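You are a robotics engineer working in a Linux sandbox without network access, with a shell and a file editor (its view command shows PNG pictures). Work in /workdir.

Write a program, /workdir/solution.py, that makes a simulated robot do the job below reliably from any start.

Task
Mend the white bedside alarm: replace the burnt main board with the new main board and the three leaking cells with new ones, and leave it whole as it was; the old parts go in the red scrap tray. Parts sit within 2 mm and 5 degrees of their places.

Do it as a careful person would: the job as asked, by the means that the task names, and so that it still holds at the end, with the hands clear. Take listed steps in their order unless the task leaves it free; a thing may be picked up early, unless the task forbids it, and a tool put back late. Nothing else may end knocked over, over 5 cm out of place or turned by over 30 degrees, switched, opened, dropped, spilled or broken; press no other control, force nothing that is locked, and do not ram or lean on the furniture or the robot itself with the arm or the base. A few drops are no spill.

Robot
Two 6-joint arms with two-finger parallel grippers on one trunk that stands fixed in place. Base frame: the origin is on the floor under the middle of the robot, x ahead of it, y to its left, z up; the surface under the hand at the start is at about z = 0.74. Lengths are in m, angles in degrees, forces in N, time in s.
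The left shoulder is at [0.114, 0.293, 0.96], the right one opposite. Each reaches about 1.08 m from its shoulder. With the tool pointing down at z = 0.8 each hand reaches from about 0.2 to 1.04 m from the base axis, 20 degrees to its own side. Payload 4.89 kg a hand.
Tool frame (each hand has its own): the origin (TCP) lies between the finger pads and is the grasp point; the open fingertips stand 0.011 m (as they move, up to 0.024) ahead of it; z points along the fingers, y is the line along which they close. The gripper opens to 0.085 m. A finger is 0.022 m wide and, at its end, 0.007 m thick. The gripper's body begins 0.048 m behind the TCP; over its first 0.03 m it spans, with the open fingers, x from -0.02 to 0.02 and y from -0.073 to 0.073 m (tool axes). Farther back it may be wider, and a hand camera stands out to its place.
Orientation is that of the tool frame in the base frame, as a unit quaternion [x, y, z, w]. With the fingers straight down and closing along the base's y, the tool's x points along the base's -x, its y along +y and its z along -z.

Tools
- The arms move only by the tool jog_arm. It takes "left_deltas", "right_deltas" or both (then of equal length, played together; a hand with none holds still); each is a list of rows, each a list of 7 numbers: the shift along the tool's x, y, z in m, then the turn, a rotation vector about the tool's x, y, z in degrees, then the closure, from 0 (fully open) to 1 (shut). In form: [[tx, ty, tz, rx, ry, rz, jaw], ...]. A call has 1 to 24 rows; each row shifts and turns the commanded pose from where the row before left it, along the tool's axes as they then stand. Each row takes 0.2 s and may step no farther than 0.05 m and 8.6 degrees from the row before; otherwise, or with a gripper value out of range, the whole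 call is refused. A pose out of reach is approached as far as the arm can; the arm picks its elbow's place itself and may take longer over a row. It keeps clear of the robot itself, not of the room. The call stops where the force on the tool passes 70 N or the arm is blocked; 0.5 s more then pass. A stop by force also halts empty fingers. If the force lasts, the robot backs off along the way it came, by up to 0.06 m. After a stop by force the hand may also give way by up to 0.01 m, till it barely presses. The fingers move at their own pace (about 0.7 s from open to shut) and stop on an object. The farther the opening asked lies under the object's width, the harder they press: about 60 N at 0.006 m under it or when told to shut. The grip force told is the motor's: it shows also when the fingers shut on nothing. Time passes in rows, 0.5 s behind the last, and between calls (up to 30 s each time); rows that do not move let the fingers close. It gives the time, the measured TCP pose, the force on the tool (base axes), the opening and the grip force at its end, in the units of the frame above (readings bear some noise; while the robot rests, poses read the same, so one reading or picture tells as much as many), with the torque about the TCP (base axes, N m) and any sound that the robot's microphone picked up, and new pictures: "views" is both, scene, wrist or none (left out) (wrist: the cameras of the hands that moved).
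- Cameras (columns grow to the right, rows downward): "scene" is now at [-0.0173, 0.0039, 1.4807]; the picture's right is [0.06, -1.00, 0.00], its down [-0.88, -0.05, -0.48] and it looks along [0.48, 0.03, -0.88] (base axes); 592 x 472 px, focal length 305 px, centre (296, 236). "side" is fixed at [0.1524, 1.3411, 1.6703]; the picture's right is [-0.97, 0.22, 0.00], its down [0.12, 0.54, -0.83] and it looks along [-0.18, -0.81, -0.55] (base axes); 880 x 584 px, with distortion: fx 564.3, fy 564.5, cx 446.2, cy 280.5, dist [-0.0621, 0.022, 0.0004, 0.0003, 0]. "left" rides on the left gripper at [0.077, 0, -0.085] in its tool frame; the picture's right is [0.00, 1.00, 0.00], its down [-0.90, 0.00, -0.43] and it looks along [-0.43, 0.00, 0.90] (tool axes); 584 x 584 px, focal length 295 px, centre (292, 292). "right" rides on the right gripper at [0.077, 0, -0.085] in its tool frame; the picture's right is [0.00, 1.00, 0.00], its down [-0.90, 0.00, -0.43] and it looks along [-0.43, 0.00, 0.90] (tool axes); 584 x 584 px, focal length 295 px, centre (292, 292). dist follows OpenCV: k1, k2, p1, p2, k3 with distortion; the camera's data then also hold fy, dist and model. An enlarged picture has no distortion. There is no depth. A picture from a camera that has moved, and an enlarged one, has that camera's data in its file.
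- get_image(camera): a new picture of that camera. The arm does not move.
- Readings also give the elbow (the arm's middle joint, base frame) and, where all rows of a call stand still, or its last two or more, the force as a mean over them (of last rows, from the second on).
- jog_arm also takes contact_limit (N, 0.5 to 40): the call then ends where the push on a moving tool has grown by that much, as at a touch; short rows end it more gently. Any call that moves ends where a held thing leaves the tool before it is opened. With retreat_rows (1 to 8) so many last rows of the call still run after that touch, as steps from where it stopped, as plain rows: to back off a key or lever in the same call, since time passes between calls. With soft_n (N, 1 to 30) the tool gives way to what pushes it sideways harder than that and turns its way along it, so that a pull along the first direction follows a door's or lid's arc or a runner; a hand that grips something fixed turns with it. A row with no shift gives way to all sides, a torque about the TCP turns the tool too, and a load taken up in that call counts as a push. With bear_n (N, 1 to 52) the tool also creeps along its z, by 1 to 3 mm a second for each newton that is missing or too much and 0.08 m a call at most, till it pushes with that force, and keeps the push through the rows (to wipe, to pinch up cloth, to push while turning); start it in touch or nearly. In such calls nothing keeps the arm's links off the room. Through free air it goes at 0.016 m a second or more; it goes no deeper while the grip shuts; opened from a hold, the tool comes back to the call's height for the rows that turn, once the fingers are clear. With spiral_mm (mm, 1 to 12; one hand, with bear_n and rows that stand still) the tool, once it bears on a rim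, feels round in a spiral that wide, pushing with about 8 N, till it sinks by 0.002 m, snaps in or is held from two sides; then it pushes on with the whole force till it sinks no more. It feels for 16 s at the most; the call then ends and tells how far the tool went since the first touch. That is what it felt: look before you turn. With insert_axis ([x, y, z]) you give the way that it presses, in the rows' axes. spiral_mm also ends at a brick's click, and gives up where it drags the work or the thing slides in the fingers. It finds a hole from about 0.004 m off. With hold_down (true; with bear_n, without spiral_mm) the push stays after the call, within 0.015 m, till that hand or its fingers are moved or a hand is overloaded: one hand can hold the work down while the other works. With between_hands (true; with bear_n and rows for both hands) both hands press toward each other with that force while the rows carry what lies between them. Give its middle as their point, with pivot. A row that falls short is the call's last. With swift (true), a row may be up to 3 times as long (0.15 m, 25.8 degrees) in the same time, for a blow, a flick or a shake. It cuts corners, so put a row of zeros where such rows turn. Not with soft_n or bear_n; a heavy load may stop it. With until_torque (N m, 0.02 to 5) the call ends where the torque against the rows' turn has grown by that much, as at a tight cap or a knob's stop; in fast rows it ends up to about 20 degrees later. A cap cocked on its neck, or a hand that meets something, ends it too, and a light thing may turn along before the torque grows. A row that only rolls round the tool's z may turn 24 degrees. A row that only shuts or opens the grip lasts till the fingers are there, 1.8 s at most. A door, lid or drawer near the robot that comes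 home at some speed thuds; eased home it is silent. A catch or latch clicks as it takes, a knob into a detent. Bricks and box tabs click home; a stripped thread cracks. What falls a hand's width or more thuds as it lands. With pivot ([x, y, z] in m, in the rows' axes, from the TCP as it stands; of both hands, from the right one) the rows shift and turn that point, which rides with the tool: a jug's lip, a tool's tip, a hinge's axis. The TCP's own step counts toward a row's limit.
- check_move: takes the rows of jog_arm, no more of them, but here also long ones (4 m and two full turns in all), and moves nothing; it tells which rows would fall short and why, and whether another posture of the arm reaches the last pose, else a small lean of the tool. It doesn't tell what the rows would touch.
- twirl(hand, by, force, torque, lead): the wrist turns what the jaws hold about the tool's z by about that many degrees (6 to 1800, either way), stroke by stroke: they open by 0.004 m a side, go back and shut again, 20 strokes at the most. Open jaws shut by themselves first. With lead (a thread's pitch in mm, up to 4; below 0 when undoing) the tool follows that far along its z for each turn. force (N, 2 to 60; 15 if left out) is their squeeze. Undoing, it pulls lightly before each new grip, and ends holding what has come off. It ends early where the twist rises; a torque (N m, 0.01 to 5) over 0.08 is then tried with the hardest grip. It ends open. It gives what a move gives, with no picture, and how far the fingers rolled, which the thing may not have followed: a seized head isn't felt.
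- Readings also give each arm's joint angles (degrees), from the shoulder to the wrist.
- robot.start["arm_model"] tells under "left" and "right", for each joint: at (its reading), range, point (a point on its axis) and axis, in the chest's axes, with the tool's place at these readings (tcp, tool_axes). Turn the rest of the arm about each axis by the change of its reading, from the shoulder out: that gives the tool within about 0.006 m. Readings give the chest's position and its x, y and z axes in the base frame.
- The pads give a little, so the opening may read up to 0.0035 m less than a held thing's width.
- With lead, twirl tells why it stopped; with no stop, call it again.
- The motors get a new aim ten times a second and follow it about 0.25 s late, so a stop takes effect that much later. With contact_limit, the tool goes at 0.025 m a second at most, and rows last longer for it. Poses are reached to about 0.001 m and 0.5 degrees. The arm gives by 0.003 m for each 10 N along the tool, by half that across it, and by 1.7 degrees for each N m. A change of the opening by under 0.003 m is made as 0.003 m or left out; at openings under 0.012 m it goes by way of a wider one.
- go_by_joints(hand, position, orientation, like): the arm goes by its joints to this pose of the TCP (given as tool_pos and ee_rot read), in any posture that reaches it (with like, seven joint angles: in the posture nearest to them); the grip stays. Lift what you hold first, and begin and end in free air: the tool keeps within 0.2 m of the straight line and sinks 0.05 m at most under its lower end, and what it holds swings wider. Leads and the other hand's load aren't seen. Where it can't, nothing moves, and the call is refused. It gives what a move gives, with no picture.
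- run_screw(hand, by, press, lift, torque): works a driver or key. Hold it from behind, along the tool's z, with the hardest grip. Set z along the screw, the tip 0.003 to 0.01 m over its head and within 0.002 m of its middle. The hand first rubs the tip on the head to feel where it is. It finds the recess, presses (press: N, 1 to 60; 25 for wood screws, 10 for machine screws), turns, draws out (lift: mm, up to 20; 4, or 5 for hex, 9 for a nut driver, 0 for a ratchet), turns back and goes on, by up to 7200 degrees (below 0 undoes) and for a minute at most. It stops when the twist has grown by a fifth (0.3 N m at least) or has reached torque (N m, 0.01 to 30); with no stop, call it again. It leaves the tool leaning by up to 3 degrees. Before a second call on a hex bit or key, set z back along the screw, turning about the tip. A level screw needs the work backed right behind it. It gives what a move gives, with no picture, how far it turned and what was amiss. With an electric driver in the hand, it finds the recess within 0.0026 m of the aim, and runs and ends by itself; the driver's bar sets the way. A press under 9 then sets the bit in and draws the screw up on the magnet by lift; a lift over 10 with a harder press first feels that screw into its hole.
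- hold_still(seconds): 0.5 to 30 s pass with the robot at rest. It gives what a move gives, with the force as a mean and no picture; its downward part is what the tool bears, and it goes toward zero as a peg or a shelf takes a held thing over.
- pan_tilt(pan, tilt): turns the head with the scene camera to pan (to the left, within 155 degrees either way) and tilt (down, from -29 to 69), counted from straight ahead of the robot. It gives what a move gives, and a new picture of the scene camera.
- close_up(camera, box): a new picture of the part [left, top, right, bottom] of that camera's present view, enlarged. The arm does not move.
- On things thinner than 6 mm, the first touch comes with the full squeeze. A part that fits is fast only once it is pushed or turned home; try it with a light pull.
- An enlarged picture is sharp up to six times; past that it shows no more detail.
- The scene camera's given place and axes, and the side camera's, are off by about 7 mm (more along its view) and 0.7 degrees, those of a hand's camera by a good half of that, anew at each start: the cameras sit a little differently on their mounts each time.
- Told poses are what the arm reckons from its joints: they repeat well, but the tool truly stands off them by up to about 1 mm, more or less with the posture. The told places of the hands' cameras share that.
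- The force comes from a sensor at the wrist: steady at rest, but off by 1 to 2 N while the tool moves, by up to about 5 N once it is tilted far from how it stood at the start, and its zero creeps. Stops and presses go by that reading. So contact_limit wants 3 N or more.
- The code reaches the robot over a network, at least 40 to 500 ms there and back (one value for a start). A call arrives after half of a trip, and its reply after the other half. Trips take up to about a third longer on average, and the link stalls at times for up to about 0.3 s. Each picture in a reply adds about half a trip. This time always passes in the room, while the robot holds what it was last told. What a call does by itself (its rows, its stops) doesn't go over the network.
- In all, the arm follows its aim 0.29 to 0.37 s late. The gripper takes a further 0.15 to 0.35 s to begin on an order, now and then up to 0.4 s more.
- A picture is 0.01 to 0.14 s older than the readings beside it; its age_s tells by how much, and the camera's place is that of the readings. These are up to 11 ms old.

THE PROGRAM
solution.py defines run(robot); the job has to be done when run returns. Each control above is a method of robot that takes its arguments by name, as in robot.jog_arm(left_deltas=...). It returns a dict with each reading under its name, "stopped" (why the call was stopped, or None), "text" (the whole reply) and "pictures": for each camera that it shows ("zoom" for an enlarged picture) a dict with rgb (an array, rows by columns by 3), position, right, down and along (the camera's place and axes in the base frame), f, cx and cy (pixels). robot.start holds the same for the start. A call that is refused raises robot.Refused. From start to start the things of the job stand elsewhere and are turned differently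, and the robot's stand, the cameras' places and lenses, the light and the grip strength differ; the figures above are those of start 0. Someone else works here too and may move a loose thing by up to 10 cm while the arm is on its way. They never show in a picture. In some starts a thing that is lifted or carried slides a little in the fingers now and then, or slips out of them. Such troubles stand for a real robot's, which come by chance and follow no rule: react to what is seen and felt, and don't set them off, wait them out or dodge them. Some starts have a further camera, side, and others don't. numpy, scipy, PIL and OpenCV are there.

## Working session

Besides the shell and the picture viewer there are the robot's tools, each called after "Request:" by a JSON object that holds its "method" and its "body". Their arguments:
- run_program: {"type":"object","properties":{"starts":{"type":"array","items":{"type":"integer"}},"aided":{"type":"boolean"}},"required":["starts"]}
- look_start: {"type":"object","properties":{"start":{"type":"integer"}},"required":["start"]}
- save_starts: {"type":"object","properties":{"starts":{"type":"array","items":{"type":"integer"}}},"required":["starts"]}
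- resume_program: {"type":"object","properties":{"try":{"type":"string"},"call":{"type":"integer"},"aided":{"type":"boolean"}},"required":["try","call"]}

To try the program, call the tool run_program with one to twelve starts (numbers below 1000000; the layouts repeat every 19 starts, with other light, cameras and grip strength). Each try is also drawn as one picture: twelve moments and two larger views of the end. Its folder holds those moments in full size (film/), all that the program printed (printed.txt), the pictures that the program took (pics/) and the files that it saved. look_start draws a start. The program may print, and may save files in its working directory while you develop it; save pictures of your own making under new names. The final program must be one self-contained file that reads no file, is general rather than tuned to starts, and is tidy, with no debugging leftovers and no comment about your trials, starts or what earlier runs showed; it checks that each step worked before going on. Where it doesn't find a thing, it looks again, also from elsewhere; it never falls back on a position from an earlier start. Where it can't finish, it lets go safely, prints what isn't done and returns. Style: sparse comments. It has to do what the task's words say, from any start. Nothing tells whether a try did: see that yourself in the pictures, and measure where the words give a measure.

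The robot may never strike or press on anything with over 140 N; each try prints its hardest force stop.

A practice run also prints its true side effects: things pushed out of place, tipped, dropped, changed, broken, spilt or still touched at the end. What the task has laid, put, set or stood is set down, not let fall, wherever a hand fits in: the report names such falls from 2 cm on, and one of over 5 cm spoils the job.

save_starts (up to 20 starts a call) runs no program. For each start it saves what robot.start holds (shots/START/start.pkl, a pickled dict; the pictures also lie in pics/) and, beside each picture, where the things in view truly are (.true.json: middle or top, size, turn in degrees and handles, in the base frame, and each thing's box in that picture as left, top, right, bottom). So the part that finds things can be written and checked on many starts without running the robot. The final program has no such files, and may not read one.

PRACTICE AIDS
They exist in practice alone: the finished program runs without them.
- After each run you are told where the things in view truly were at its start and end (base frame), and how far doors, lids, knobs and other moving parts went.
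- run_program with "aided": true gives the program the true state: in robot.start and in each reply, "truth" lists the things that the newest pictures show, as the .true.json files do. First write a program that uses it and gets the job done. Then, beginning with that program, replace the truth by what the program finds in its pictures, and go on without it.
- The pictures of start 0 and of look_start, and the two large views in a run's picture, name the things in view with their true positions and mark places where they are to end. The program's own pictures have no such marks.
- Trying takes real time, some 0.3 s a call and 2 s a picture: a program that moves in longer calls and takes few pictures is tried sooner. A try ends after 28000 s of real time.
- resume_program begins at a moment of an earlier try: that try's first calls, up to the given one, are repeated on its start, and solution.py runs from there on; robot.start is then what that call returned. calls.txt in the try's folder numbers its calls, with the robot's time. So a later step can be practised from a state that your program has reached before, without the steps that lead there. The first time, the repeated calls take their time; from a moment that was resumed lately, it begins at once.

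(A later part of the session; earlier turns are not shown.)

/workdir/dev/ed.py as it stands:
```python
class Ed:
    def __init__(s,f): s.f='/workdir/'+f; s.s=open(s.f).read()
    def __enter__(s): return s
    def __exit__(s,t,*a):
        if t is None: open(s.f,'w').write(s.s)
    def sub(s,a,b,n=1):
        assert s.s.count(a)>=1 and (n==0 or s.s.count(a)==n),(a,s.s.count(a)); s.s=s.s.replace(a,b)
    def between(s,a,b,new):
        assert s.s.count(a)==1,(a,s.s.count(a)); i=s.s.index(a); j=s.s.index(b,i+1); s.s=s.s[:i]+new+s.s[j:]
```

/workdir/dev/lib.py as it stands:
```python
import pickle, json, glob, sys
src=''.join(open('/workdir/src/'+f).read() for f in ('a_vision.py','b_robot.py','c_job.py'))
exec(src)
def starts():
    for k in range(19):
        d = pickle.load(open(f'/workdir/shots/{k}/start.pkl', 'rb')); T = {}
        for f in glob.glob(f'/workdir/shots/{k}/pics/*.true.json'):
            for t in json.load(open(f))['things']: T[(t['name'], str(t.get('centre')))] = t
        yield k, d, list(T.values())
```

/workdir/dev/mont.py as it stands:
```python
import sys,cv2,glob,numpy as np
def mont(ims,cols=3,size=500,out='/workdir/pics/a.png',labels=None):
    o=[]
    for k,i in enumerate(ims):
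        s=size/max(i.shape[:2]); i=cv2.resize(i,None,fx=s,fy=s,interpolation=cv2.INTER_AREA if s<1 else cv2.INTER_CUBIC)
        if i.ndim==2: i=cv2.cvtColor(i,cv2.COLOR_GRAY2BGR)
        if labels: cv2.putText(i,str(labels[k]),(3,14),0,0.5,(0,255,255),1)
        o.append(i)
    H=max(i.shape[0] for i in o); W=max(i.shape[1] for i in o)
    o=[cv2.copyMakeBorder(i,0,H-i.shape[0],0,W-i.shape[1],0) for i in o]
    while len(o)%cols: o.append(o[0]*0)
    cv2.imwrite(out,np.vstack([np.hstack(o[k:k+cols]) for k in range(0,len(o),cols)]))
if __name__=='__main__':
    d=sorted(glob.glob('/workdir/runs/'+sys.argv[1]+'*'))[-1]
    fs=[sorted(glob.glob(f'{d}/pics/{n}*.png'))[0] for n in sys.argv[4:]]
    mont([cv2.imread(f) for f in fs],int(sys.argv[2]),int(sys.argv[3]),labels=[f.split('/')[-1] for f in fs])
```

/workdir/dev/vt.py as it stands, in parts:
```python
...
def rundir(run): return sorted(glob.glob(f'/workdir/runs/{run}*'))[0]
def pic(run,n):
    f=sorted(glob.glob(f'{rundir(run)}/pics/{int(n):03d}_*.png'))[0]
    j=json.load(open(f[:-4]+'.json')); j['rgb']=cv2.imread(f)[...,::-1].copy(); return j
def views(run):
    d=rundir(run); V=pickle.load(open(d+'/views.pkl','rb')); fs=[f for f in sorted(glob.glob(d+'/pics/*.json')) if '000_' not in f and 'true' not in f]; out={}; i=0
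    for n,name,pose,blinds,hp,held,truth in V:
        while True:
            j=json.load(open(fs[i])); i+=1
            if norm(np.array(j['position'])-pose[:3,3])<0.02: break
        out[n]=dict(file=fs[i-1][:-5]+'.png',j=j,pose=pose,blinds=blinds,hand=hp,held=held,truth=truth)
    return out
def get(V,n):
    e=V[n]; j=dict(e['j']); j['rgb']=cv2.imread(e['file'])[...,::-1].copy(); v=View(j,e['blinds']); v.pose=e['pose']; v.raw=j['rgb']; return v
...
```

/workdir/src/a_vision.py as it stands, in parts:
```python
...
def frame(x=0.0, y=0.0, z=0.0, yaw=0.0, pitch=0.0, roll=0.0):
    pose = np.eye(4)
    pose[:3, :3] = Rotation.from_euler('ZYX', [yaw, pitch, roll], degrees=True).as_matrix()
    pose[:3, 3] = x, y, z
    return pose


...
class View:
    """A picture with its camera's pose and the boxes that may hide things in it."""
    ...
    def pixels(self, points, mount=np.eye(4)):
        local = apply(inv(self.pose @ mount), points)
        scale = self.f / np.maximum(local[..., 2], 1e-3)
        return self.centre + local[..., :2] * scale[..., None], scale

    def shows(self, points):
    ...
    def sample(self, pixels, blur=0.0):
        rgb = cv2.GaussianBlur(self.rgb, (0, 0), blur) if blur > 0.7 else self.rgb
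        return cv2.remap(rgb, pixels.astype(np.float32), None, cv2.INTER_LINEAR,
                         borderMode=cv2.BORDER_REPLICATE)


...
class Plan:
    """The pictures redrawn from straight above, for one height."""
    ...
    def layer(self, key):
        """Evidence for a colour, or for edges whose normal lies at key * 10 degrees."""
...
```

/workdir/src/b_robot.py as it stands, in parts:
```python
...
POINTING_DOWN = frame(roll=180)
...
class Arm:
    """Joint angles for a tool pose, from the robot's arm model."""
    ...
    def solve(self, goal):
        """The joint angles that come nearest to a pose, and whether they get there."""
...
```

```bash
cd /workdir && sed -n '/STEP 8/,/STEP 9/p' runs/025_start17/log.txt | cut -c1-180 | tail -n +7; sed -n '/STEP 13/,$p' runs/025_start17/log.txt | cut -c1-150; grep " held " runs/025_start17/log.txt | cut -c1-200
```

```text
 222  458.0    = measure_loose (0.4401 0.2547 0.7510 y-108.6 p-0.0)
 223  462.5    = lower gap 0.0 side [0.9 0.2] right (0.4410 0.2549 0.7737 y-108.6 p-0.1) F[1.3, -0.2, 0.3] w0.0848
 224  463.9    = settle off [-0.4  0.5  0.1] 0.15
 225  465.5    = squeeze True right (0.4395 0.2552 0.7740 y-108.6 p-0.1) F[0.7, 0.0, 0.1] w0.0703
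 226  466.9    !  stopped in row 5 (right hand): the held thing left the tool
 227  468.1    EXC pick_up the back shell slipped
 227  468.1   > dropped right back shell
 230  472.7   > pick_up right back shell
 232  474.3      search SHELL r 0.018 (0.4402 0.2557 0.7505 y-108.6 p0.0) 0.84
 232  474.3     = spot right back shell True
 234  476.4     fit SHELL (0.4396 0.2556 0.7511 y-108.3 p-0.0) 0.99/0.99 ~ clock back shell [0.44, 0.256, 0.765] -108.0 0
 234  476.4    = measure_loose (0.4396 0.2556 0.7510 y-108.3 p-0.0)
 235  480.9    = lower gap 0.0 side [0.9 0.6] right (0.4405 0.2562 0.7738 y-108.6 p-0.0) F[0.8, -0.2, 0.2] w0.0848
 236  482.3    = settle off [-0.5  0.6  0.1] 0.34
 237  483.8    = squeeze True right (0.4390 0.2562 0.7740 y-108.2 p-0.0) F[0.3, -0.9, 0.4] w0.0700
 239  485.6   held True slide [-0.1 0.0 0.0 y-0.0] 1.00 grip [-0.3 0.0 -0.3 y-0.1] at (0.4392 0.2550 0.7862 y-108.3 p-0.0) ~ clock back shell [0.439, 0.255, 0.8] -109.0 0
 241  487.4    search CASE r 0.015 (0.5486 0.1738 0.7505 y-108.9 p0.0) 0.25
 241  487.4    fit CASE (0.5488 0.1735 0.7505 y-109.0 p-0.0) 0.98/0.71 ~ clock front case [0.55, 0.173, 0.759] -109.0 0
 241  487.4   = spot right clock True
 243  490.2   held True slide [-0.1 0.0 0.0 y0.0] 1.00 grip [-0.3 0.0 -0.3 y-0.1] at (0.5494 0.1722 0.7862 y-109.3 p-0.0) ~ clock back shell [0.549, 0.172, 0.797] -109.0 0
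 244  492.1    = settle off [-0.2  0.1  0.1] 0.28
 245  493.5     !  stopped in row 4 (right hand): TOUCH
 245  493.5    = lower gap 5.0 side [0.3 0.1] right (0.5490 0.1739 0.7885 y-108.7 p-0.2) F[1.1, 0.3, 1.2] w0.0700
 245  493.5   = press_home False off [0.1 0.2 5. ]
 246  493.5   held True slide [0.3 0.0 0.0 y0.0] 1.00 grip [-0.3 0.0 -0.3 y-0.1] at (0.5489 0.1735 0.7655 y-108.8 p-0.2) ~ clock back shell [0.549, 0.173, 0.776] -109.0 0
 249  497.1    search CASE r 0.015 (0.5488 0.1743 0.7505 y-109.0 p0.0) 0.24
 249  497.1    fit CASE (0.5488 0.1734 0.7505 y-108.9 p-0.0) 0.99/0.82 ~ clock front case [0.55, 0.173, 0.759] -109.0 0
 249  497.1   = spot right clock True
 251  499.9   held True slide [0.1 -0.0 -0.0 y0.0] 1.00 grip [-0.3 0.0 -0.3 y-0.1] at (0.5485 0.1733 0.7862 y-109.2 p-0.2) ~ clock back shell [0.548, 0.173, 0.796] -109.0 0
 252  501.9    = settle off [0.4 0.3 0. ] 0.46
 253  503.2     !  stopped in row 3 (right hand): TOUCH
 253  503.2    = lower gap 5.4 side [0.3 0.2] right (0.5496 0.1742 0.7889 y-108.6 p0.3) F[0.5, 0.1, 0.8] w0.0700
 253  503.2   = press_home False off [0.7 0.5 5.4]
 253  503.2   > transfer right back shell
 253  503.2    = free_place (0.4586 0.2375 0.7505 y-108.9 p0.0)
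 256  511.4     !  stopped in row 11 (right hand): TOUCH
 256  511.4    = lower gap 16.1 side [-0.   0.5] right (0.4587 0.2383 0.7776 y-108.7 p-0.2) F[0.3, -0.5, 1.0] w0.0700
 259  516.6   > pick_up right back shell
 262  519.6      search SHELL r 0.018 (0.4586 0.2383 0.7505 y-108.9 p0.0) 0.78
 262  519.6     = spot right back shell True
 264  521.8     fit SHELL (0.4584 0.2378 0.7507 y-108.8 p-0.0) 0.99/0.99 ~ clock back shell [0.458, 0.238, 0.765] -109.0 0
 264  521.8    = measure_loose (0.4584 0.2378 0.7507 y-108.8 p-0.0)
 265  526.3    = lower gap 0.0 side [-0.   0.3] right (0.4584 0.2381 0.7739 y-108.7 p0.1) F[0.8, -0.2, -0.1] w0.0848
 265  526.3    = settle off [-0.   0.3  0.5] 0.13
 266  527.9    = squeeze True right (0.4583 0.2381 0.7742 y-108.7 p0.2) F[0.7, 0.1, -0.2] w0.0700
 268  529.7   held True slide [0.3 0.0 0.0 y0.0] 1.00 grip [-0.2 -0.0 -0.8 y-0.1] at (0.4579 0.2378 0.7861 y-108.8 p-0.1) ~ clock back shell [0.458, 0.238, 0.801] -109.0 0
 270  531.3    search CASE r 0.015 (0.5504 0.1734 0.7505 y-109.7 p0.0) 0.25
 270  531.3    fit CASE (0.5500 0.1735 0.7505 y-109.0 p-0.0) 0.97/0.86 ~ clock front case [0.551, 0.173, 0.759] -109.0 0
 270  531.3   = spot right clock True
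 272  534.1   held True slide [0.2 -0.0 0.0 y0.0] 1.00 grip [-0.2 -0.0 -0.8 y-0.1] at (0.5513 0.1738 0.7870 y-109.3 p0.1) ~ clock back shell [0.551, 0.174, 0.801] -109.0 0
 273  536.1    = settle off [-0.2  0.1 -0.4] 0.29
 274  537.9    = lower gap 0.0 side [ 0.2 -0.1] right (0.5501 0.1739 0.7850 y-109.2 p0.1) F[0.7, -0.4, 0.5] w0.0700
 275  539.3    = shift -3.0 z0.7848 F[0.0, -0.6, 5.8]
 276  540.7    = shift -3.0 z0.7847 F[1.0, 0.1, 11.7]
 277  542.1    = shift -3.0 z0.7846 F[0.1, -0.7, 17.7]
 278  543.5    = shift -3.0 z0.7846 F[-1.1, -1.5, 23.9]
 279  544.9    = shift -3.0 z0.7845 F[-2.1, -2.7, 29.7]
 280  546.2    = shift -3.0 z0.7844 F[-3.3, -4.5, 35.7]
 281  547.6     ! ['heard: snap'] 
 281  547.6    = shift -3.0 z0.7825 F[-5.3, -6.1, 38.4]
 282  549.0    = shift 16.3 z0.7827 F[2.4, 3.6, 5.0]
 283  550.4    = shift 2.2 z0.7826 F[2.6, 1.7, 2.5]
 284  551.8    = shift 1.2 z0.7829 F[1.0, 0.0, 1.2]
 284  551.8   = press_home True off [-0.1  0.4 -1.1]
 287  556.8  STEP 9 fit new cell 1
 379  694.5  STEP 13 check the clock
 379  694.5  > finish
 381  695.9    search CLOSED_CLOCK r 0.015 (0.5498 0.1721 0.7505 y-109.3 p0.0) 0.89
 381  695.9    fit CLOSED_CLOCK (0.5502 0.1724 0.7505 y-109.3 p-0.0) 0.98/0.59 ~ clock front case [0.552, 0.172, 0.759] -109.0 0
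 381  695.9   = spot right clock True
 381  695.9  STEP 14 check the tray
 383  699.7   search TRAY r 0.015 (0.5403 -0.0307 0.7510 y-90.4 p0.0) 0.78
 383  699.7  = spot right scrap tray True
 383  699.7  search OLD_BOARD r 0.08 (0.5403 -0.0760 0.7565 y-178.4 p0.0) 0.87
 383  699.7  search OLD_CELL r 0.08 (0.5389 -0.0240 0.7598 y179.6 p-0.0) 0.69
 383  699.7  search OLD_CELL r 0.08 (0.5403 0.0040 0.7598 y179.6 p-0.0) 0.65
 383  699.7  search OLD_CELL r 0.08 (0.5389 0.0240 0.7598 y-175.4 p0.0) 0.64
 127  270.6   !  stopped in row 1 (left hand): the held thing left the tool
 201  429.1   held True slide [1.3 0.0 0.0 y0.0] 1.00 grip [-0.5 0.1 -0.5 y0.3] at (0.3898 0.0328 0.7861 y-90.0 p-0.0) ~ new main board [0.39, 0.033, 0.791] -90.0 1
 204  431.7   held True slide [0.6 -0.0 0.0 y-0.0] 1.00 grip [-0.5 0.1 -0.5 y0.3] at (0.5537 0.1911 0.7868 y-108.8 p0.5) ~ new main board [0.553, 0.191, 0.791] -109.0 0
 226  466.9    !  stopped in row 5 (right hand): the held thing left the tool
 239  485.6   held True slide [-0.1 0.0 0.0 y-0.0] 1.00 grip [-0.3 0.0 -0.3 y-0.1] at (0.4392 0.2550 0.7862 y-108.3 p-0.0) ~ clock back shell [0.439, 0.255, 0.8] -109.0 0
 243  490.2   held True slide [-0.1 0.0 0.0 y0.0] 1.00 grip [-0.3 0.0 -0.3 y-0.1] at (0.5494 0.1722 0.7862 y-109.3 p-0.0) ~ clock back shell [0.549, 0.172, 0.797] -109.0 0
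 246  493.5   held True slide [0.3 0.0 0.0 y0.0] 1.00 grip [-0.3 0.0 -0.3 y-0.1] at (0.5489 0.1735 0.7655 y-108.8 p-0.2) ~ clock back shell [0.549, 0.173, 0.776] -109.0 0
 251  499.9   held True slide [0.1 -0.0 -0.0 y0.0] 1.00 grip [-0.3 0.0 -0.3 y-0.1] at (0.5485 0.1733 0.7862 y-109.2 p-0.2) ~ clock back shell [0.548, 0.173, 0.796] -109.0 0
 268  529.7   held True slide [0.3 0.0 0.0 y0.0] 1.00 grip [-0.2 -0.0 -0.8 y-0.1] at (0.4579 0.2378 0.7861 y-108.8 p-0.1) ~ clock back shell [0.458, 0.238, 0.801] -109.0 0
 272  534.1   held True slide [0.2 -0.0 0.0 y0.0] 1.00 grip [-0.2 -0.0 -0.8 y-0.1] at (0.5513 0.1738 0.7870 y-109.3 p0.1) ~ clock back shell [0.551, 0.174, 0.801] -109.0 0
 301  582.1   held True slide [0.1 -0.0 0.0 y-0.0] 0.93 grip [-0.3 0.0 -0.1 y-0.4] at (0.4086 -0.2212 0.8007 y156.7 p-0.0) ~ new cell [0.409, -0.221, 0.801] -113.0 0
 304  585.5   held True slide [0.2 0.0 0.0 y0.0] 1.00 grip [-0.3 0.0 -0.1 y-0.4] at (0.5389 0.1369 0.7992 y160.6 p0.0) ~ new cell [0.539, 0.137, 0.799] -109.0 0
 323  613.9   held True slide [-0.2 0.0 0.0 y-0.0] 1.00 grip [0.1 -0.0 0.4 y0.3] at (0.3154 -0.0188 0.7996 y118.9 p-0.0) ~ new cell [0.316, -0.019, 0.8] -151.0 1
 326  617.0   held True slide [-0.2 0.0 0.0 y0.0] 1.00 grip [0.1 -0.0 0.4 y0.3] at (0.5445 0.1619 0.7996 y160.8 p-0.1) ~ new cell [0.545, 0.162, 0.8] -109.0 1
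 344  643.8   held True slide [-0.3 -0.0 0.0 y0.0] 1.00 grip [0.0 -0.0 0.4 y0.1] at (0.3838 0.1425 0.8007 y137.1 p-0.1) ~ new cell [0.385, 0.142, 0.801] -133.0 1
 347  646.2   held True slide [0.0 0.0 0.0 y0.0] 1.00 grip [0.0 -0.0 0.4 y0.1] at (0.5543 0.1833 0.8003 y160.8 p0.3) ~ new cell [0.555, 0.183, 0.8] -109.0 2
 364  673.5   held True slide [0.3 0.0 0.0 y-0.0] 1.00 grip [-0.0 -0.1 -0.2 y0.2] at (0.3819 0.3930 0.7933 y-142.4 p-0.1) ~ battery bay lid [0.381, 0.393, 0.801] -143.0 0
 368  678.4   held True slide [0.1 0.0 0.0 y-0.0] 1.00 grip [-0.0 -0.1 -0.2 y0.2] at (0.5453 0.1588 0.7948 y-109.6 p0.1) ~ battery bay lid [0.545, 0.159, 0.803] -110.0 0
```

```bash
cd /workdir/dev && cat > pv.py <<'E'
from vt import *
# python3 pv.py cols size run:n,n run:n
ims=[];labs=[]
for a in sys.argv[3:]:
    run,ns=a.split(':'); V=views(run)
    for n in map(int,ns.split(',')):
        m=min(V,key=lambda k:abs(k-n)); ims.append(get(V,m).raw[...,::-1].copy()); labs.append(f'{run[4:]}:{m}')
mont(ims,int(sys.argv[1]),int(sys.argv[2]),labels=labs)
E
python3 pv.py 3 440 025_start8:192,205 025_start7:248,311 025_start12:239,252,329,343,397; sed -n '/STEP 9/,$p' ../runs/025_start7/log.txt | cut -c1-160 | grep -v "search\|spot\|settle\|TOUCH" | head -44
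```

```text
 240  544.1  STEP 9 fit new cell 1
 240  544.1  > put_in new cell 1 20
 240  544.1   > pick_up right new cell 1
 246  555.4     fit NEW_CELL (0.2686 -0.2529 0.7453 y95.5 p-0.9) 1.00/1.00 ~ new cell [0.268, -0.254, 0.745] -174.0 0
 246  555.4    = measure_loose (0.2687 -0.2530 0.7450 y95.4 p-0.0)
 247  559.2    = lower gap 0.0 side [0.6 0.6] right (0.2693 -0.2524 0.7902 y95.8 p0.2) F[-0.3, 0.8, 0.0] w0.0172
 251  564.1    = squeeze False right (0.2693 -0.2524 0.7902 y95.3 p0.1) F[0.3, 0.7, -0.1] w0.0000
 258  572.7     fit NEW_CELL (0.2686 -0.2526 0.7461 y95.5 p-1.4) 1.00/1.00 ~ new cell [0.268, -0.254, 0.745] -174.0 0
 258  572.7    = measure_loose (0.2686 -0.2531 0.7450 y95.5 p-0.0)
 261  581.2    = lower gap 0.0 side [ 0.2 -0.1] right (0.2614 -0.2539 0.8057 y-174.6 p0.1) F[0.5, 0.5, 0.0] w0.0526
 265  586.1    = squeeze False right (0.2613 -0.2539 0.8058 y-174.6 p0.1) F[0.4, 0.3, 0.1] w0.0328
 272  597.2     fit NEW_CELL (0.2686 -0.2521 0.7472 y95.7 p-2.4) 1.00/1.00 ~ new cell [0.268, -0.254, 0.745] -174.0 0
 272  597.2    = measure_loose (0.2687 -0.2531 0.7451 y95.7 p-0.0)
 275  607.7    = lower gap 0.0 side [-0.3 -0.6] right (0.2758 -0.2530 0.7678 y-174.3 p-0.0) F[0.4, 0.3, 0.1] w0.0526
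 279  612.8    = squeeze True right (0.2758 -0.2530 0.7681 y-174.3 p-0.0) F[0.5, -0.4, 0.2] w0.0437
 280  615.0   held False None grip [0.0 7.1 -2.6 y-90.0] at (0.2685 -0.2536 0.8003 y95.7 p-0.0) ~ new cell [0.268, -0.254, 0.8] -174.0 0
 280  615.0   > transfer right new cell 1
 280  615.0    = free_place (0.3631 -0.1383 0.7561 y-90.0 p0.0)
 282  625.4    = lower gap 15.4 side [ 0.2 -0.2] right (0.3562 -0.1385 0.7825 y0.2 p-0.2) F[0.8, 0.6, 2.2] w0.0437
 285  630.4   > pick_up right new cell 1
 290  638.0     fit NEW_CELL (0.3632 -0.1384 0.7569 y-89.7 p-0.9) 1.00/1.00 ~ new cell [0.363, -0.138, 0.756] 0.0 0
 290  638.0    = measure_loose (0.3632 -0.1381 0.7562 y-89.6 p-0.0)
 291  642.4    = lower gap 6.5 side [0.5 0.2] right (0.3637 -0.1379 0.7831 y-89.5 p-0.2) F[-2.0, 0.4, 0.0] w0.0175
 297  650.0     fit NEW_CELL (0.3630 -0.1382 0.7561 y-89.8 p-0.0) 1.00/1.00 ~ new cell [0.363, -0.138, 0.756] 0.0 0
 297  650.0    = measure_loose (0.3630 -0.1382 0.7561 y-89.8 p-0.0)
 300  660.5    = lower gap 0.0 side [-0.1  0.1] right (0.3704 -0.1381 0.7746 y0.3 p-0.1) F[1.0, -0.2, 0.5] w0.0530
 301  662.2    = squeeze True right (0.3703 -0.1381 0.7747 y0.3 p-0.1) F[1.0, -0.1, 0.5] w0.0445
 302  664.2   held False None grip [-0.1 -7.3 1.9 y-90.2] at (0.3631 -0.1382 0.7999 y-89.8 p0.0) ~ new cell [0.363, -0.138, 0.8] 0.0 0
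 302  664.2   > transfer right new cell 1
 302  664.2    = free_place (0.3631 -0.1383 0.7561 y-90.0 p0.0)
 303  669.0    = lower gap 12.1 side [0.2 0.2] right (0.3706 -0.1381 0.7747 y0.3 p-0.1) F[-0.2, 0.7, 0.0] w0.0445
 306  674.3   > pick_up right new cell 1
 311  681.9     fit NEW_CELL (0.3630 -0.1388 0.7574 y-90.2 p-1.1) 1.00/1.00 ~ new cell [0.363, -0.138, 0.756] 0.0 0
 311  681.9    = measure_loose (0.3631 -0.1382 0.7562 y-90.1 p-0.0)
 312  686.8    = lower gap 0.0 side [-0.7 -0.1] right (0.3624 -0.1383 0.7763 y-90.0 p0.2) F[0.9, 0.3, 0.5] w0.0172
 314  694.3    = squeeze False right (0.3617 -0.1380 0.7763 y-89.6 p-0.3) F[-5.6, 0.8, 1.4] w0.0137
 321  704.4     fit NEW_CELL (0.3631 -0.1384 0.7566 y-89.7 p-0.3) 1.00/1.00 ~ new cell [0.363, -0.138, 0.756] 0.0 0
 321  704.4    = measure_loose (0.3632 -0.1382 0.7561 y-89.8 p-0.0)
 324  714.7    = lower gap 0.0 side [-0.1  0.1] right (0.3706 -0.1381 0.7734 y0.3 p0.1) F[0.5, -0.7, 1.2] w0.0530
 326  717.8    = squeeze True right (0.3707 -0.1379 0.7743 y-0.2 p-0.5) F[1.0, 0.3, 0.9] w0.0445
 327  719.7   held False None grip [0.1 -7.5 2.2 y-89.5] at (0.3627 -0.1382 0.8007 y-89.8 p0.0) ~ new cell [0.363, -0.138, 0.8] 0.0 1
 327  719.7   > transfer right new cell 1
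 327  719.7    = free_place (0.3631 -0.1383 0.7561 y-90.0 p0.0)
 328  724.9    = lower gap 12.0 side [0.4 0.3] right (0.3710 -0.1381 0.7743 y-0.2 p-0.5) F[0.2, 0.9, -0.3] w0.0445Traceback (most recent call last):
  File "/workdir/dev/pv.py", line 5, in <module>
    run,ns=a.split(':'); V=views(run)
                           ~~~~~^^^^^
  File "/workdir/dev/vt.py", line 12, in views
    j=json.load(open(fs[i])); i+=1
                     ~~^^^
IndexError: list index out of range
```

View /workdir/pics/a.png

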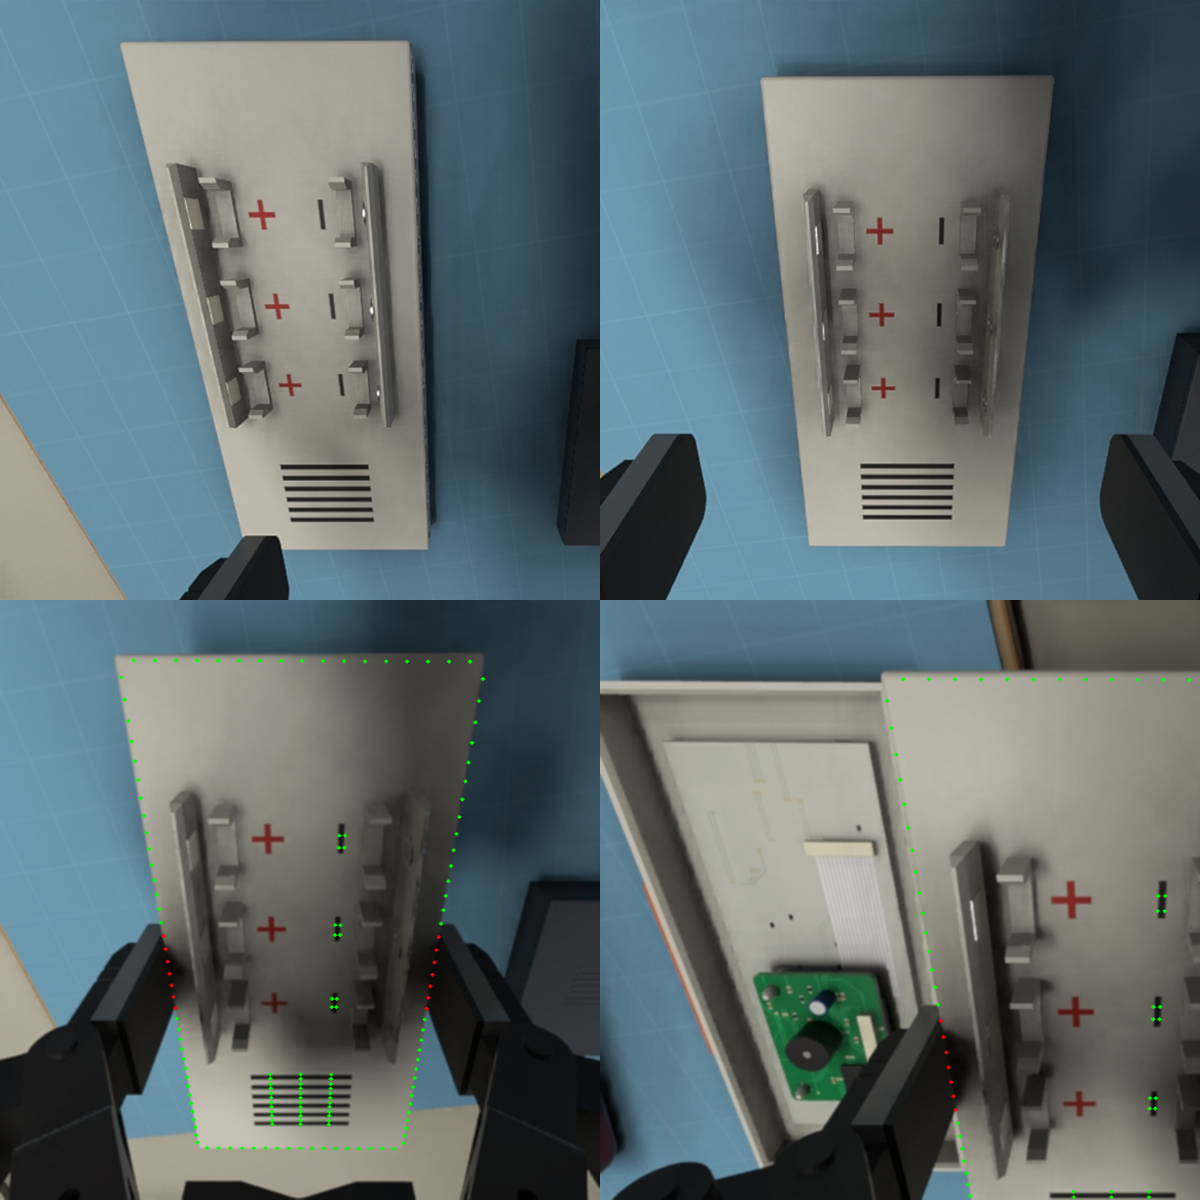

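```bash
cd /workdir/dev && ls ../runs/025_start7/pics | wc -l; python3 - <<'E'
from ed import Ed
with Ed('dev/vt.py') as e:
    e.sub("        while True:\n            j=json.load","        while i<len(fs):\n            j=json.load")
    e.sub("        out[n]=dict(","        else: break\n        out[n]=dict(")
from lib import *
for k,d,T in starts():
    if k==7:
        a=Arm(d,'right')
        for p in ((0.2693,-0.2524,0.7902,95.8),(0.2614,-0.2539,0.8057,-174.6),(0.2758,-0.2530,0.7678,-174.3),(0.2602,-0.2801,0.8301,-46),(0.2461,-0.2263,0.7855,-3.6),(0.2432,-0.2268,0.7922,-3),(0.2488,-0.2189,0.7757,86)): print(a.solve(frame(*p)@POINTING_DOWN)[0].round(1))
E
python3 pv.py 3 440 025_start8:192,205 025_start7:246,311 025_start12:239,252,329,343,397
```

```text
416
[  8.6  -6.  159.3 153.3  90.   92.8]
[  8.6 -12.6 159.1 146.5  90.    3.2]
[  8.2   2.9 160.  162.9  90.    2.5]
[   1.7  -24.4  158.9  134.5   90.  -132.3]
[  16.2   -4.2  159.5  155.3   90.  -160.2]
[  16.2   -7.   159.4  152.4   90.  -160.8]
[ 17.7   0.5 159.1 159.5  90.  111.7]
```

View /workdir/pics/a.png

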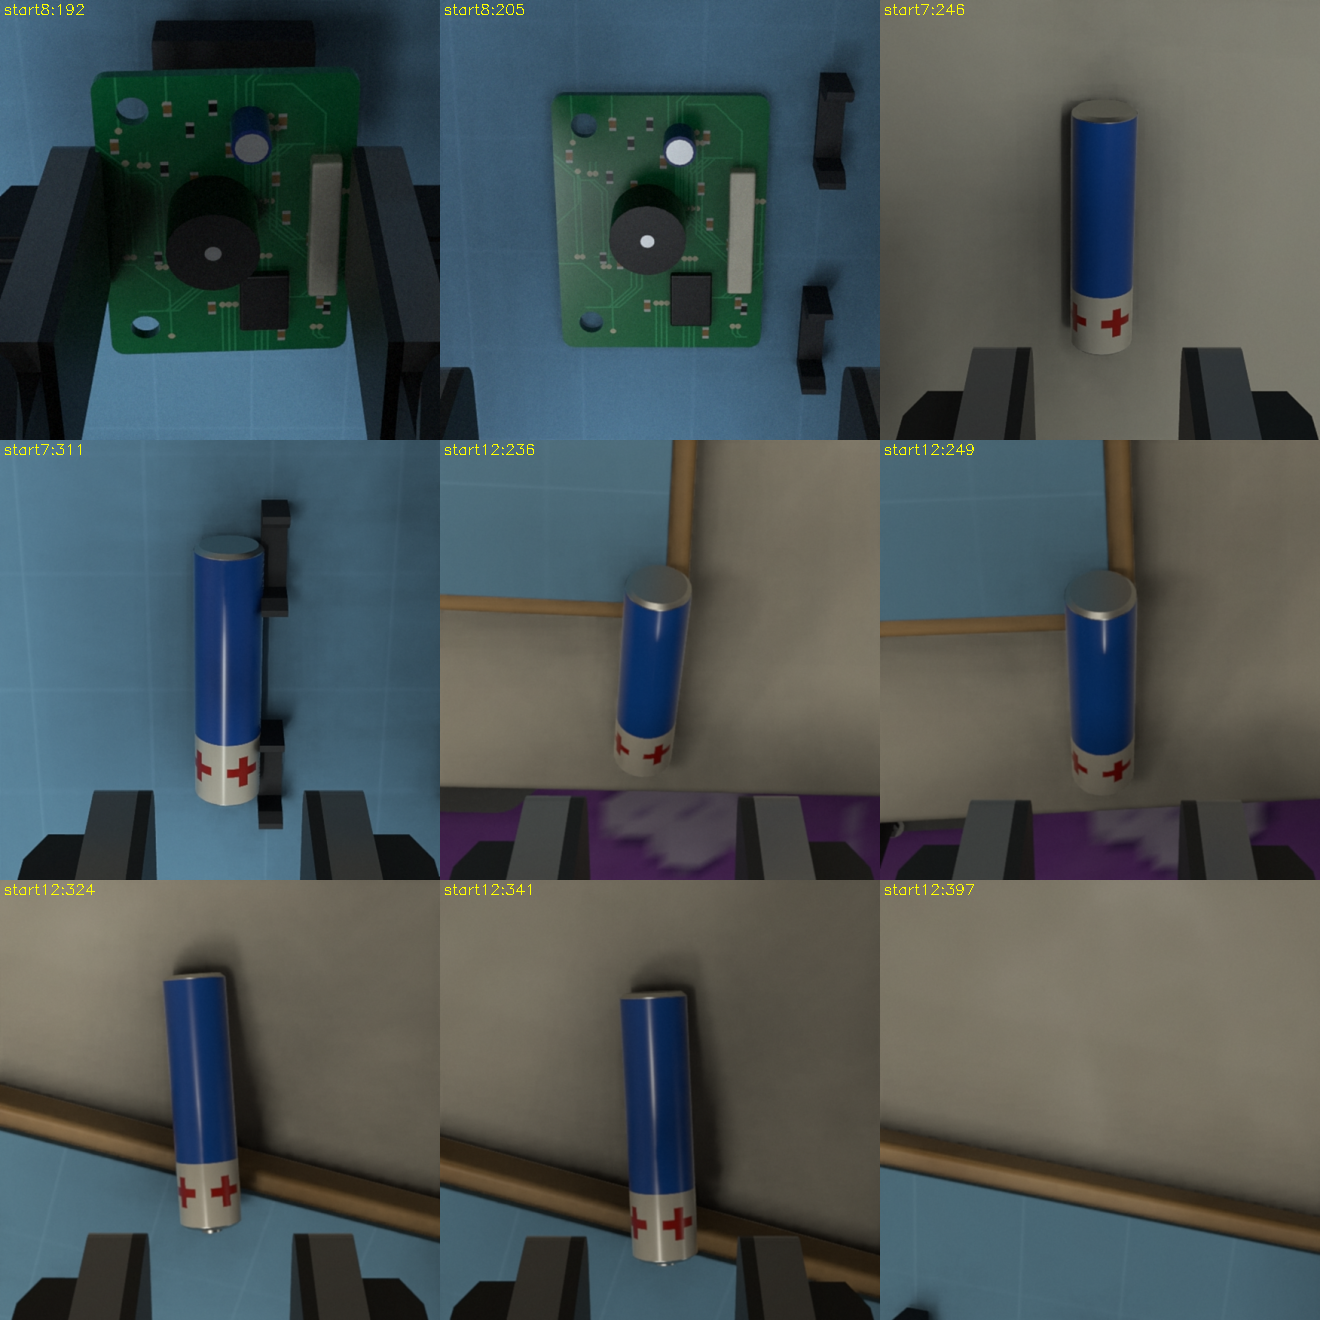

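```bash
cd /workdir/dev && sed -n '/STEP 9/,/STEP 10/p' ../runs/025_start12/log.txt | cut -c1-160 | grep -v "spot\|settle\|TOUCH" | awk '$1>=240 && $1<=350' | head -60; cat > t20.py <<'E'
from vt import *
ims=[]
for run in ('025_start8','025_start17','025_start7','025_start12'):
    d=rundir(run); fs=sorted(glob.glob(d+'/pics/*zoom*.png'))[:3]; vs=[View(pic(run,int(f.split('/')[-1][:3]))) for f in fs]
    M=frame(*{'025_start8':(.465,.073),'025_start17':(.465,.173),'025_start7':(.415,.123),'025_start12':(.422,.084)}[run],.751,-90)
    xs,ys=np.arange(-.2,.2,.002)+M[0,3],np.arange(-.36,.36,.002)+M[1,3]
    pts=np.dstack([*np.meshgrid(xs,ys,indexing='ij'),np.full((len(xs),len(ys)),.751)]); rgb=np.zeros(pts.shape,np.float32); kn=np.zeros(pts.shape[:2],bool)
    for v in vs:
        px,sc=v.pixels(pts); fr=v.shows(pts)&~kn; rgb[fr]=v.sample(px,0.4*.002*np.median(sc[fr]))[fr]; kn|=fr
    g=rgb.mean(2); bg=cv2.medianBlur(g.astype(np.uint8),15); dark=(g+8)/(bg+8.0)
    P=Plan(vs,xs,ys,.751); im=rgb[...,::-1].astype(np.uint8); im2=im.copy(); im2[dark<0.85]=(0,255,255); im2[dark<0.75]=(0,0,255); im2[P.layer('mat')<0.5]//=3
    ims+=[im[::-1,::-1].copy(),im2[::-1,::-1].copy()]
mont(ims,2,700)
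E
python3 t20.py
```

```text
 242  520.7    = squeeze False right (0.2461 -0.2263 0.7855 y-3.6 p0.2) F[-0.7, 0.4, 0.6] w0.0000
 247  527.3      search NEW_CELL r 0.018 (0.2480 -0.2267 0.7533 y-3.4 p0.0) 0.52
 249  529.5     fit NEW_CELL (0.2480 -0.2269 0.7562 y-3.7 p-23.8) 0.97/0.67 ~ new cell [0.246, -0.226, 0.753] 87.0 22
 249  529.5    = measure_loose (0.2480 -0.2269 0.7562 y-3.7 p-23.8)
 253  545.1    = lower gap 0.0 side [ 0.9 -0.7] right (0.2494 -0.2201 0.7747 y86.6 p0.1) F[-0.6, 0.2, 0.5] w0.0527
 255  548.2    = squeeze False right (0.2488 -0.2189 0.7757 y86.6 p0.1) F[1.5, -0.5, 2.7] w0.0331
 262  564.4      search NEW_CELL r 0.018 (0.2464 -0.2269 0.7562 y-3.7 p0.0) 0.51
 264  566.5     fit NEW_CELL (0.2433 -0.2264 0.7523 y-3.3 p-20.4) 0.98/0.76 ~ new cell [0.243, -0.226, 0.752] 87.0 20
 264  566.5    = measure_loose (0.2433 -0.2264 0.7523 y-3.3 p-20.4)
 266  571.7    = lower gap 0.0 side [-0.2 -0.4] right (0.2431 -0.2268 0.7921 y-3.3 p-0.2) F[-0.3, 0.8, 0.1] w0.0173
 270  576.8    = squeeze False right (0.2432 -0.2268 0.7922 y-3.3 p-0.2) F[-0.6, 0.8, 0.0] w0.0000
 274  582.0      search NEW_CELL r 0.018 (0.2377 -0.2264 0.7523 y-3.3 p0.0) 0.56
 274  582.0     > find right new cell 1 0
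 275  582.0      search NEW_CELL r 0.13 (0.2177 -0.2792 0.7554 y86.7 p-0.0) 0.55
 275  582.0      search NEW_CELL r 0.13 (0.2113 -0.2840 0.7444 y92.7 p-0.0) 0.51
 275  582.0      search NEW_CELL r 0.13 (0.2241 -0.2760 0.7654 y92.7 p-0.0) 0.56
 275  582.0      search NEW_CELL r 0.13 (0.2337 -0.2728 0.7834 y92.7 p-0.0) 0.54
 278  593.5      search NEW_CELL r 0.018 (0.2257 -0.2936 0.7654 y122.7 p-0.0) 0.05
 278  593.5     > find right new cell 1 1
 280  596.0      search NEW_CELL r 0.2 (0.2897 -0.0984 0.7554 y92.7 p-0.0) 0.20
 280  596.0      search NEW_CELL r 0.2 (0.2929 -0.0952 0.7444 y92.7 p-0.0) 0.20
 280  596.0      search NEW_CELL r 0.2 (0.2401 -0.2248 0.7654 y-3.3 p0.0) 0.61
 280  596.0      search NEW_CELL r 0.2 (0.2417 -0.2232 0.7834 y-3.3 p0.0) 0.47
 283  607.9      search NEW_CELL r 0.018 (0.2497 -0.2280 0.7654 y-3.3 p0.0) 0.50
 285  610.1     fit NEW_CELL (0.2436 -0.2265 0.7526 y-3.3 p-20.8) 0.96/0.69 ~ new cell [0.243, -0.226, 0.752] 87.0 20
 285  610.1    = measure_loose (0.2436 -0.2265 0.7526 y-3.3 p-20.8)
 289  626.0    = lower gap 0.0 side [-0.3  0.2] right (0.2438 -0.2188 0.7725 y86.5 p-0.0) F[-0.6, 0.7, 0.1] w0.0527
 293  632.2    = squeeze False right (0.2455 -0.2188 0.7754 y87.1 p0.2) F[1.6, -0.3, 10.4] w0.0324
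 301  650.8      search NEW_CELL r 0.018 (0.2356 -0.2257 0.7526 y-3.3 p0.0) 0.57
 301  650.8     > find right new cell 1 0
 302  650.8      search NEW_CELL r 0.13 (0.2180 -0.2809 0.7554 y92.7 p-0.0) 0.55
 302  650.8      search NEW_CELL r 0.13 (0.2116 -0.2857 0.7444 y92.7 p-0.0) 0.53
 302  650.8      search NEW_CELL r 0.13 (0.2228 -0.2777 0.7654 y92.7 p-0.0) 0.57
 302  650.8      search NEW_CELL r 0.13 (0.2324 -0.2745 0.7834 y92.7 p-0.0) 0.55
 305  662.3      search NEW_CELL r 0.018 (0.2332 -0.2953 0.7654 y119.7 p-0.0) 0.09
 305  662.3     > find right new cell 1 1
 307  664.8      search NEW_CELL r 0.2 (0.3140 -0.2489 0.7554 y-57.3 p0.0) 0.20
 307  664.8      search NEW_CELL r 0.2 (0.2932 -0.0953 0.7444 y92.7 p-0.0) 0.20
 307  664.8      search NEW_CELL r 0.2 (0.2388 -0.2249 0.7654 y-3.3 p0.0) 0.62
 307  664.8      search NEW_CELL r 0.2 (0.2388 -0.2233 0.7834 y-3.3 p0.0) 0.52
 310  677.0      search NEW_CELL r 0.018 (0.2396 -0.2273 0.7654 y-3.3 p0.0) 0.54
 310  677.0     > find right new cell 1 2
 315  684.5      search NEW_CELL r 0.15 (0.1764 -0.3513 0.7554 y164.7 p-0.0) 0.19
 315  684.5      search NEW_CELL r 0.15 (0.1796 -0.3577 0.7444 y164.7 p-0.0) 0.19
 315  684.5      search NEW_CELL r 0.15 (0.3140 -0.2473 0.7654 y-75.3 p0.0) 0.42
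 315  684.5      search NEW_CELL r 0.15 (0.2324 -0.2169 0.7834 y-9.3 p0.0) 0.72
 317  694.1      search NEW_CELL r 0.018 (0.2396 -0.2313 0.7834 y-3.3 p0.0) 0.45
 317  694.1     > find right new cell 1 3
 320  703.0      search NEW_CELL r 0.22 (0.4956 -0.3515 0.7554 y74.7 p-0.0) 0.20
 320  703.0      search NEW_CELL r 0.22 (0.5036 -0.3563 0.7444 y74.7 p-0.0) 0.20
 320  703.0      search NEW_CELL r 0.22 (0.3148 -0.2475 0.7654 y-69.3 p0.0) 0.59
 320  703.0      search NEW_CELL r 0.22 (0.3148 -0.2507 0.7834 y-69.3 p0.0) 0.48
 322  710.9      search NEW_CELL r 0.018 (0.3124 -0.2499 0.7654 y-75.3 p0.0) 0.69
 324  713.2     fit NEW_CELL (0.3150 -0.2460 0.7515 y-71.2 p18.1) 1.00/0.53 ~ new cell [0.315, -0.245, 0.752] 17.0 20
 324  713.2    = measure_loose (0.3150 -0.2460 0.7515 y-71.2 p18.1)
 328  728.8    = lower gap 1.3 side [-0.6  0.2] right (0.3215 -0.2434 0.7711 y18.9 p-0.1) F[-0.8, 0.1, 0.8] w0.0524
 331  734.4     !  stopped in row 1 (right hand): the held thing left the tool
 332  735.8    = squeeze False right (0.3230 -0.2430 0.7757 y18.6 p0.0) F[-1.8, 4.1, 7.3] w0.0317
 339  753.1      search NEW_CELL r 0.018 (0.3174 -0.2532 0.7515 y-74.2 p0.0) 0.89
 341  755.4     fit NEW_CELL (0.3175 -0.2516 0.7507 y-71.5 p17.7) 1.00/0.55 ~ new cell [0.318, -0.251, 0.751] 18.0 16
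```

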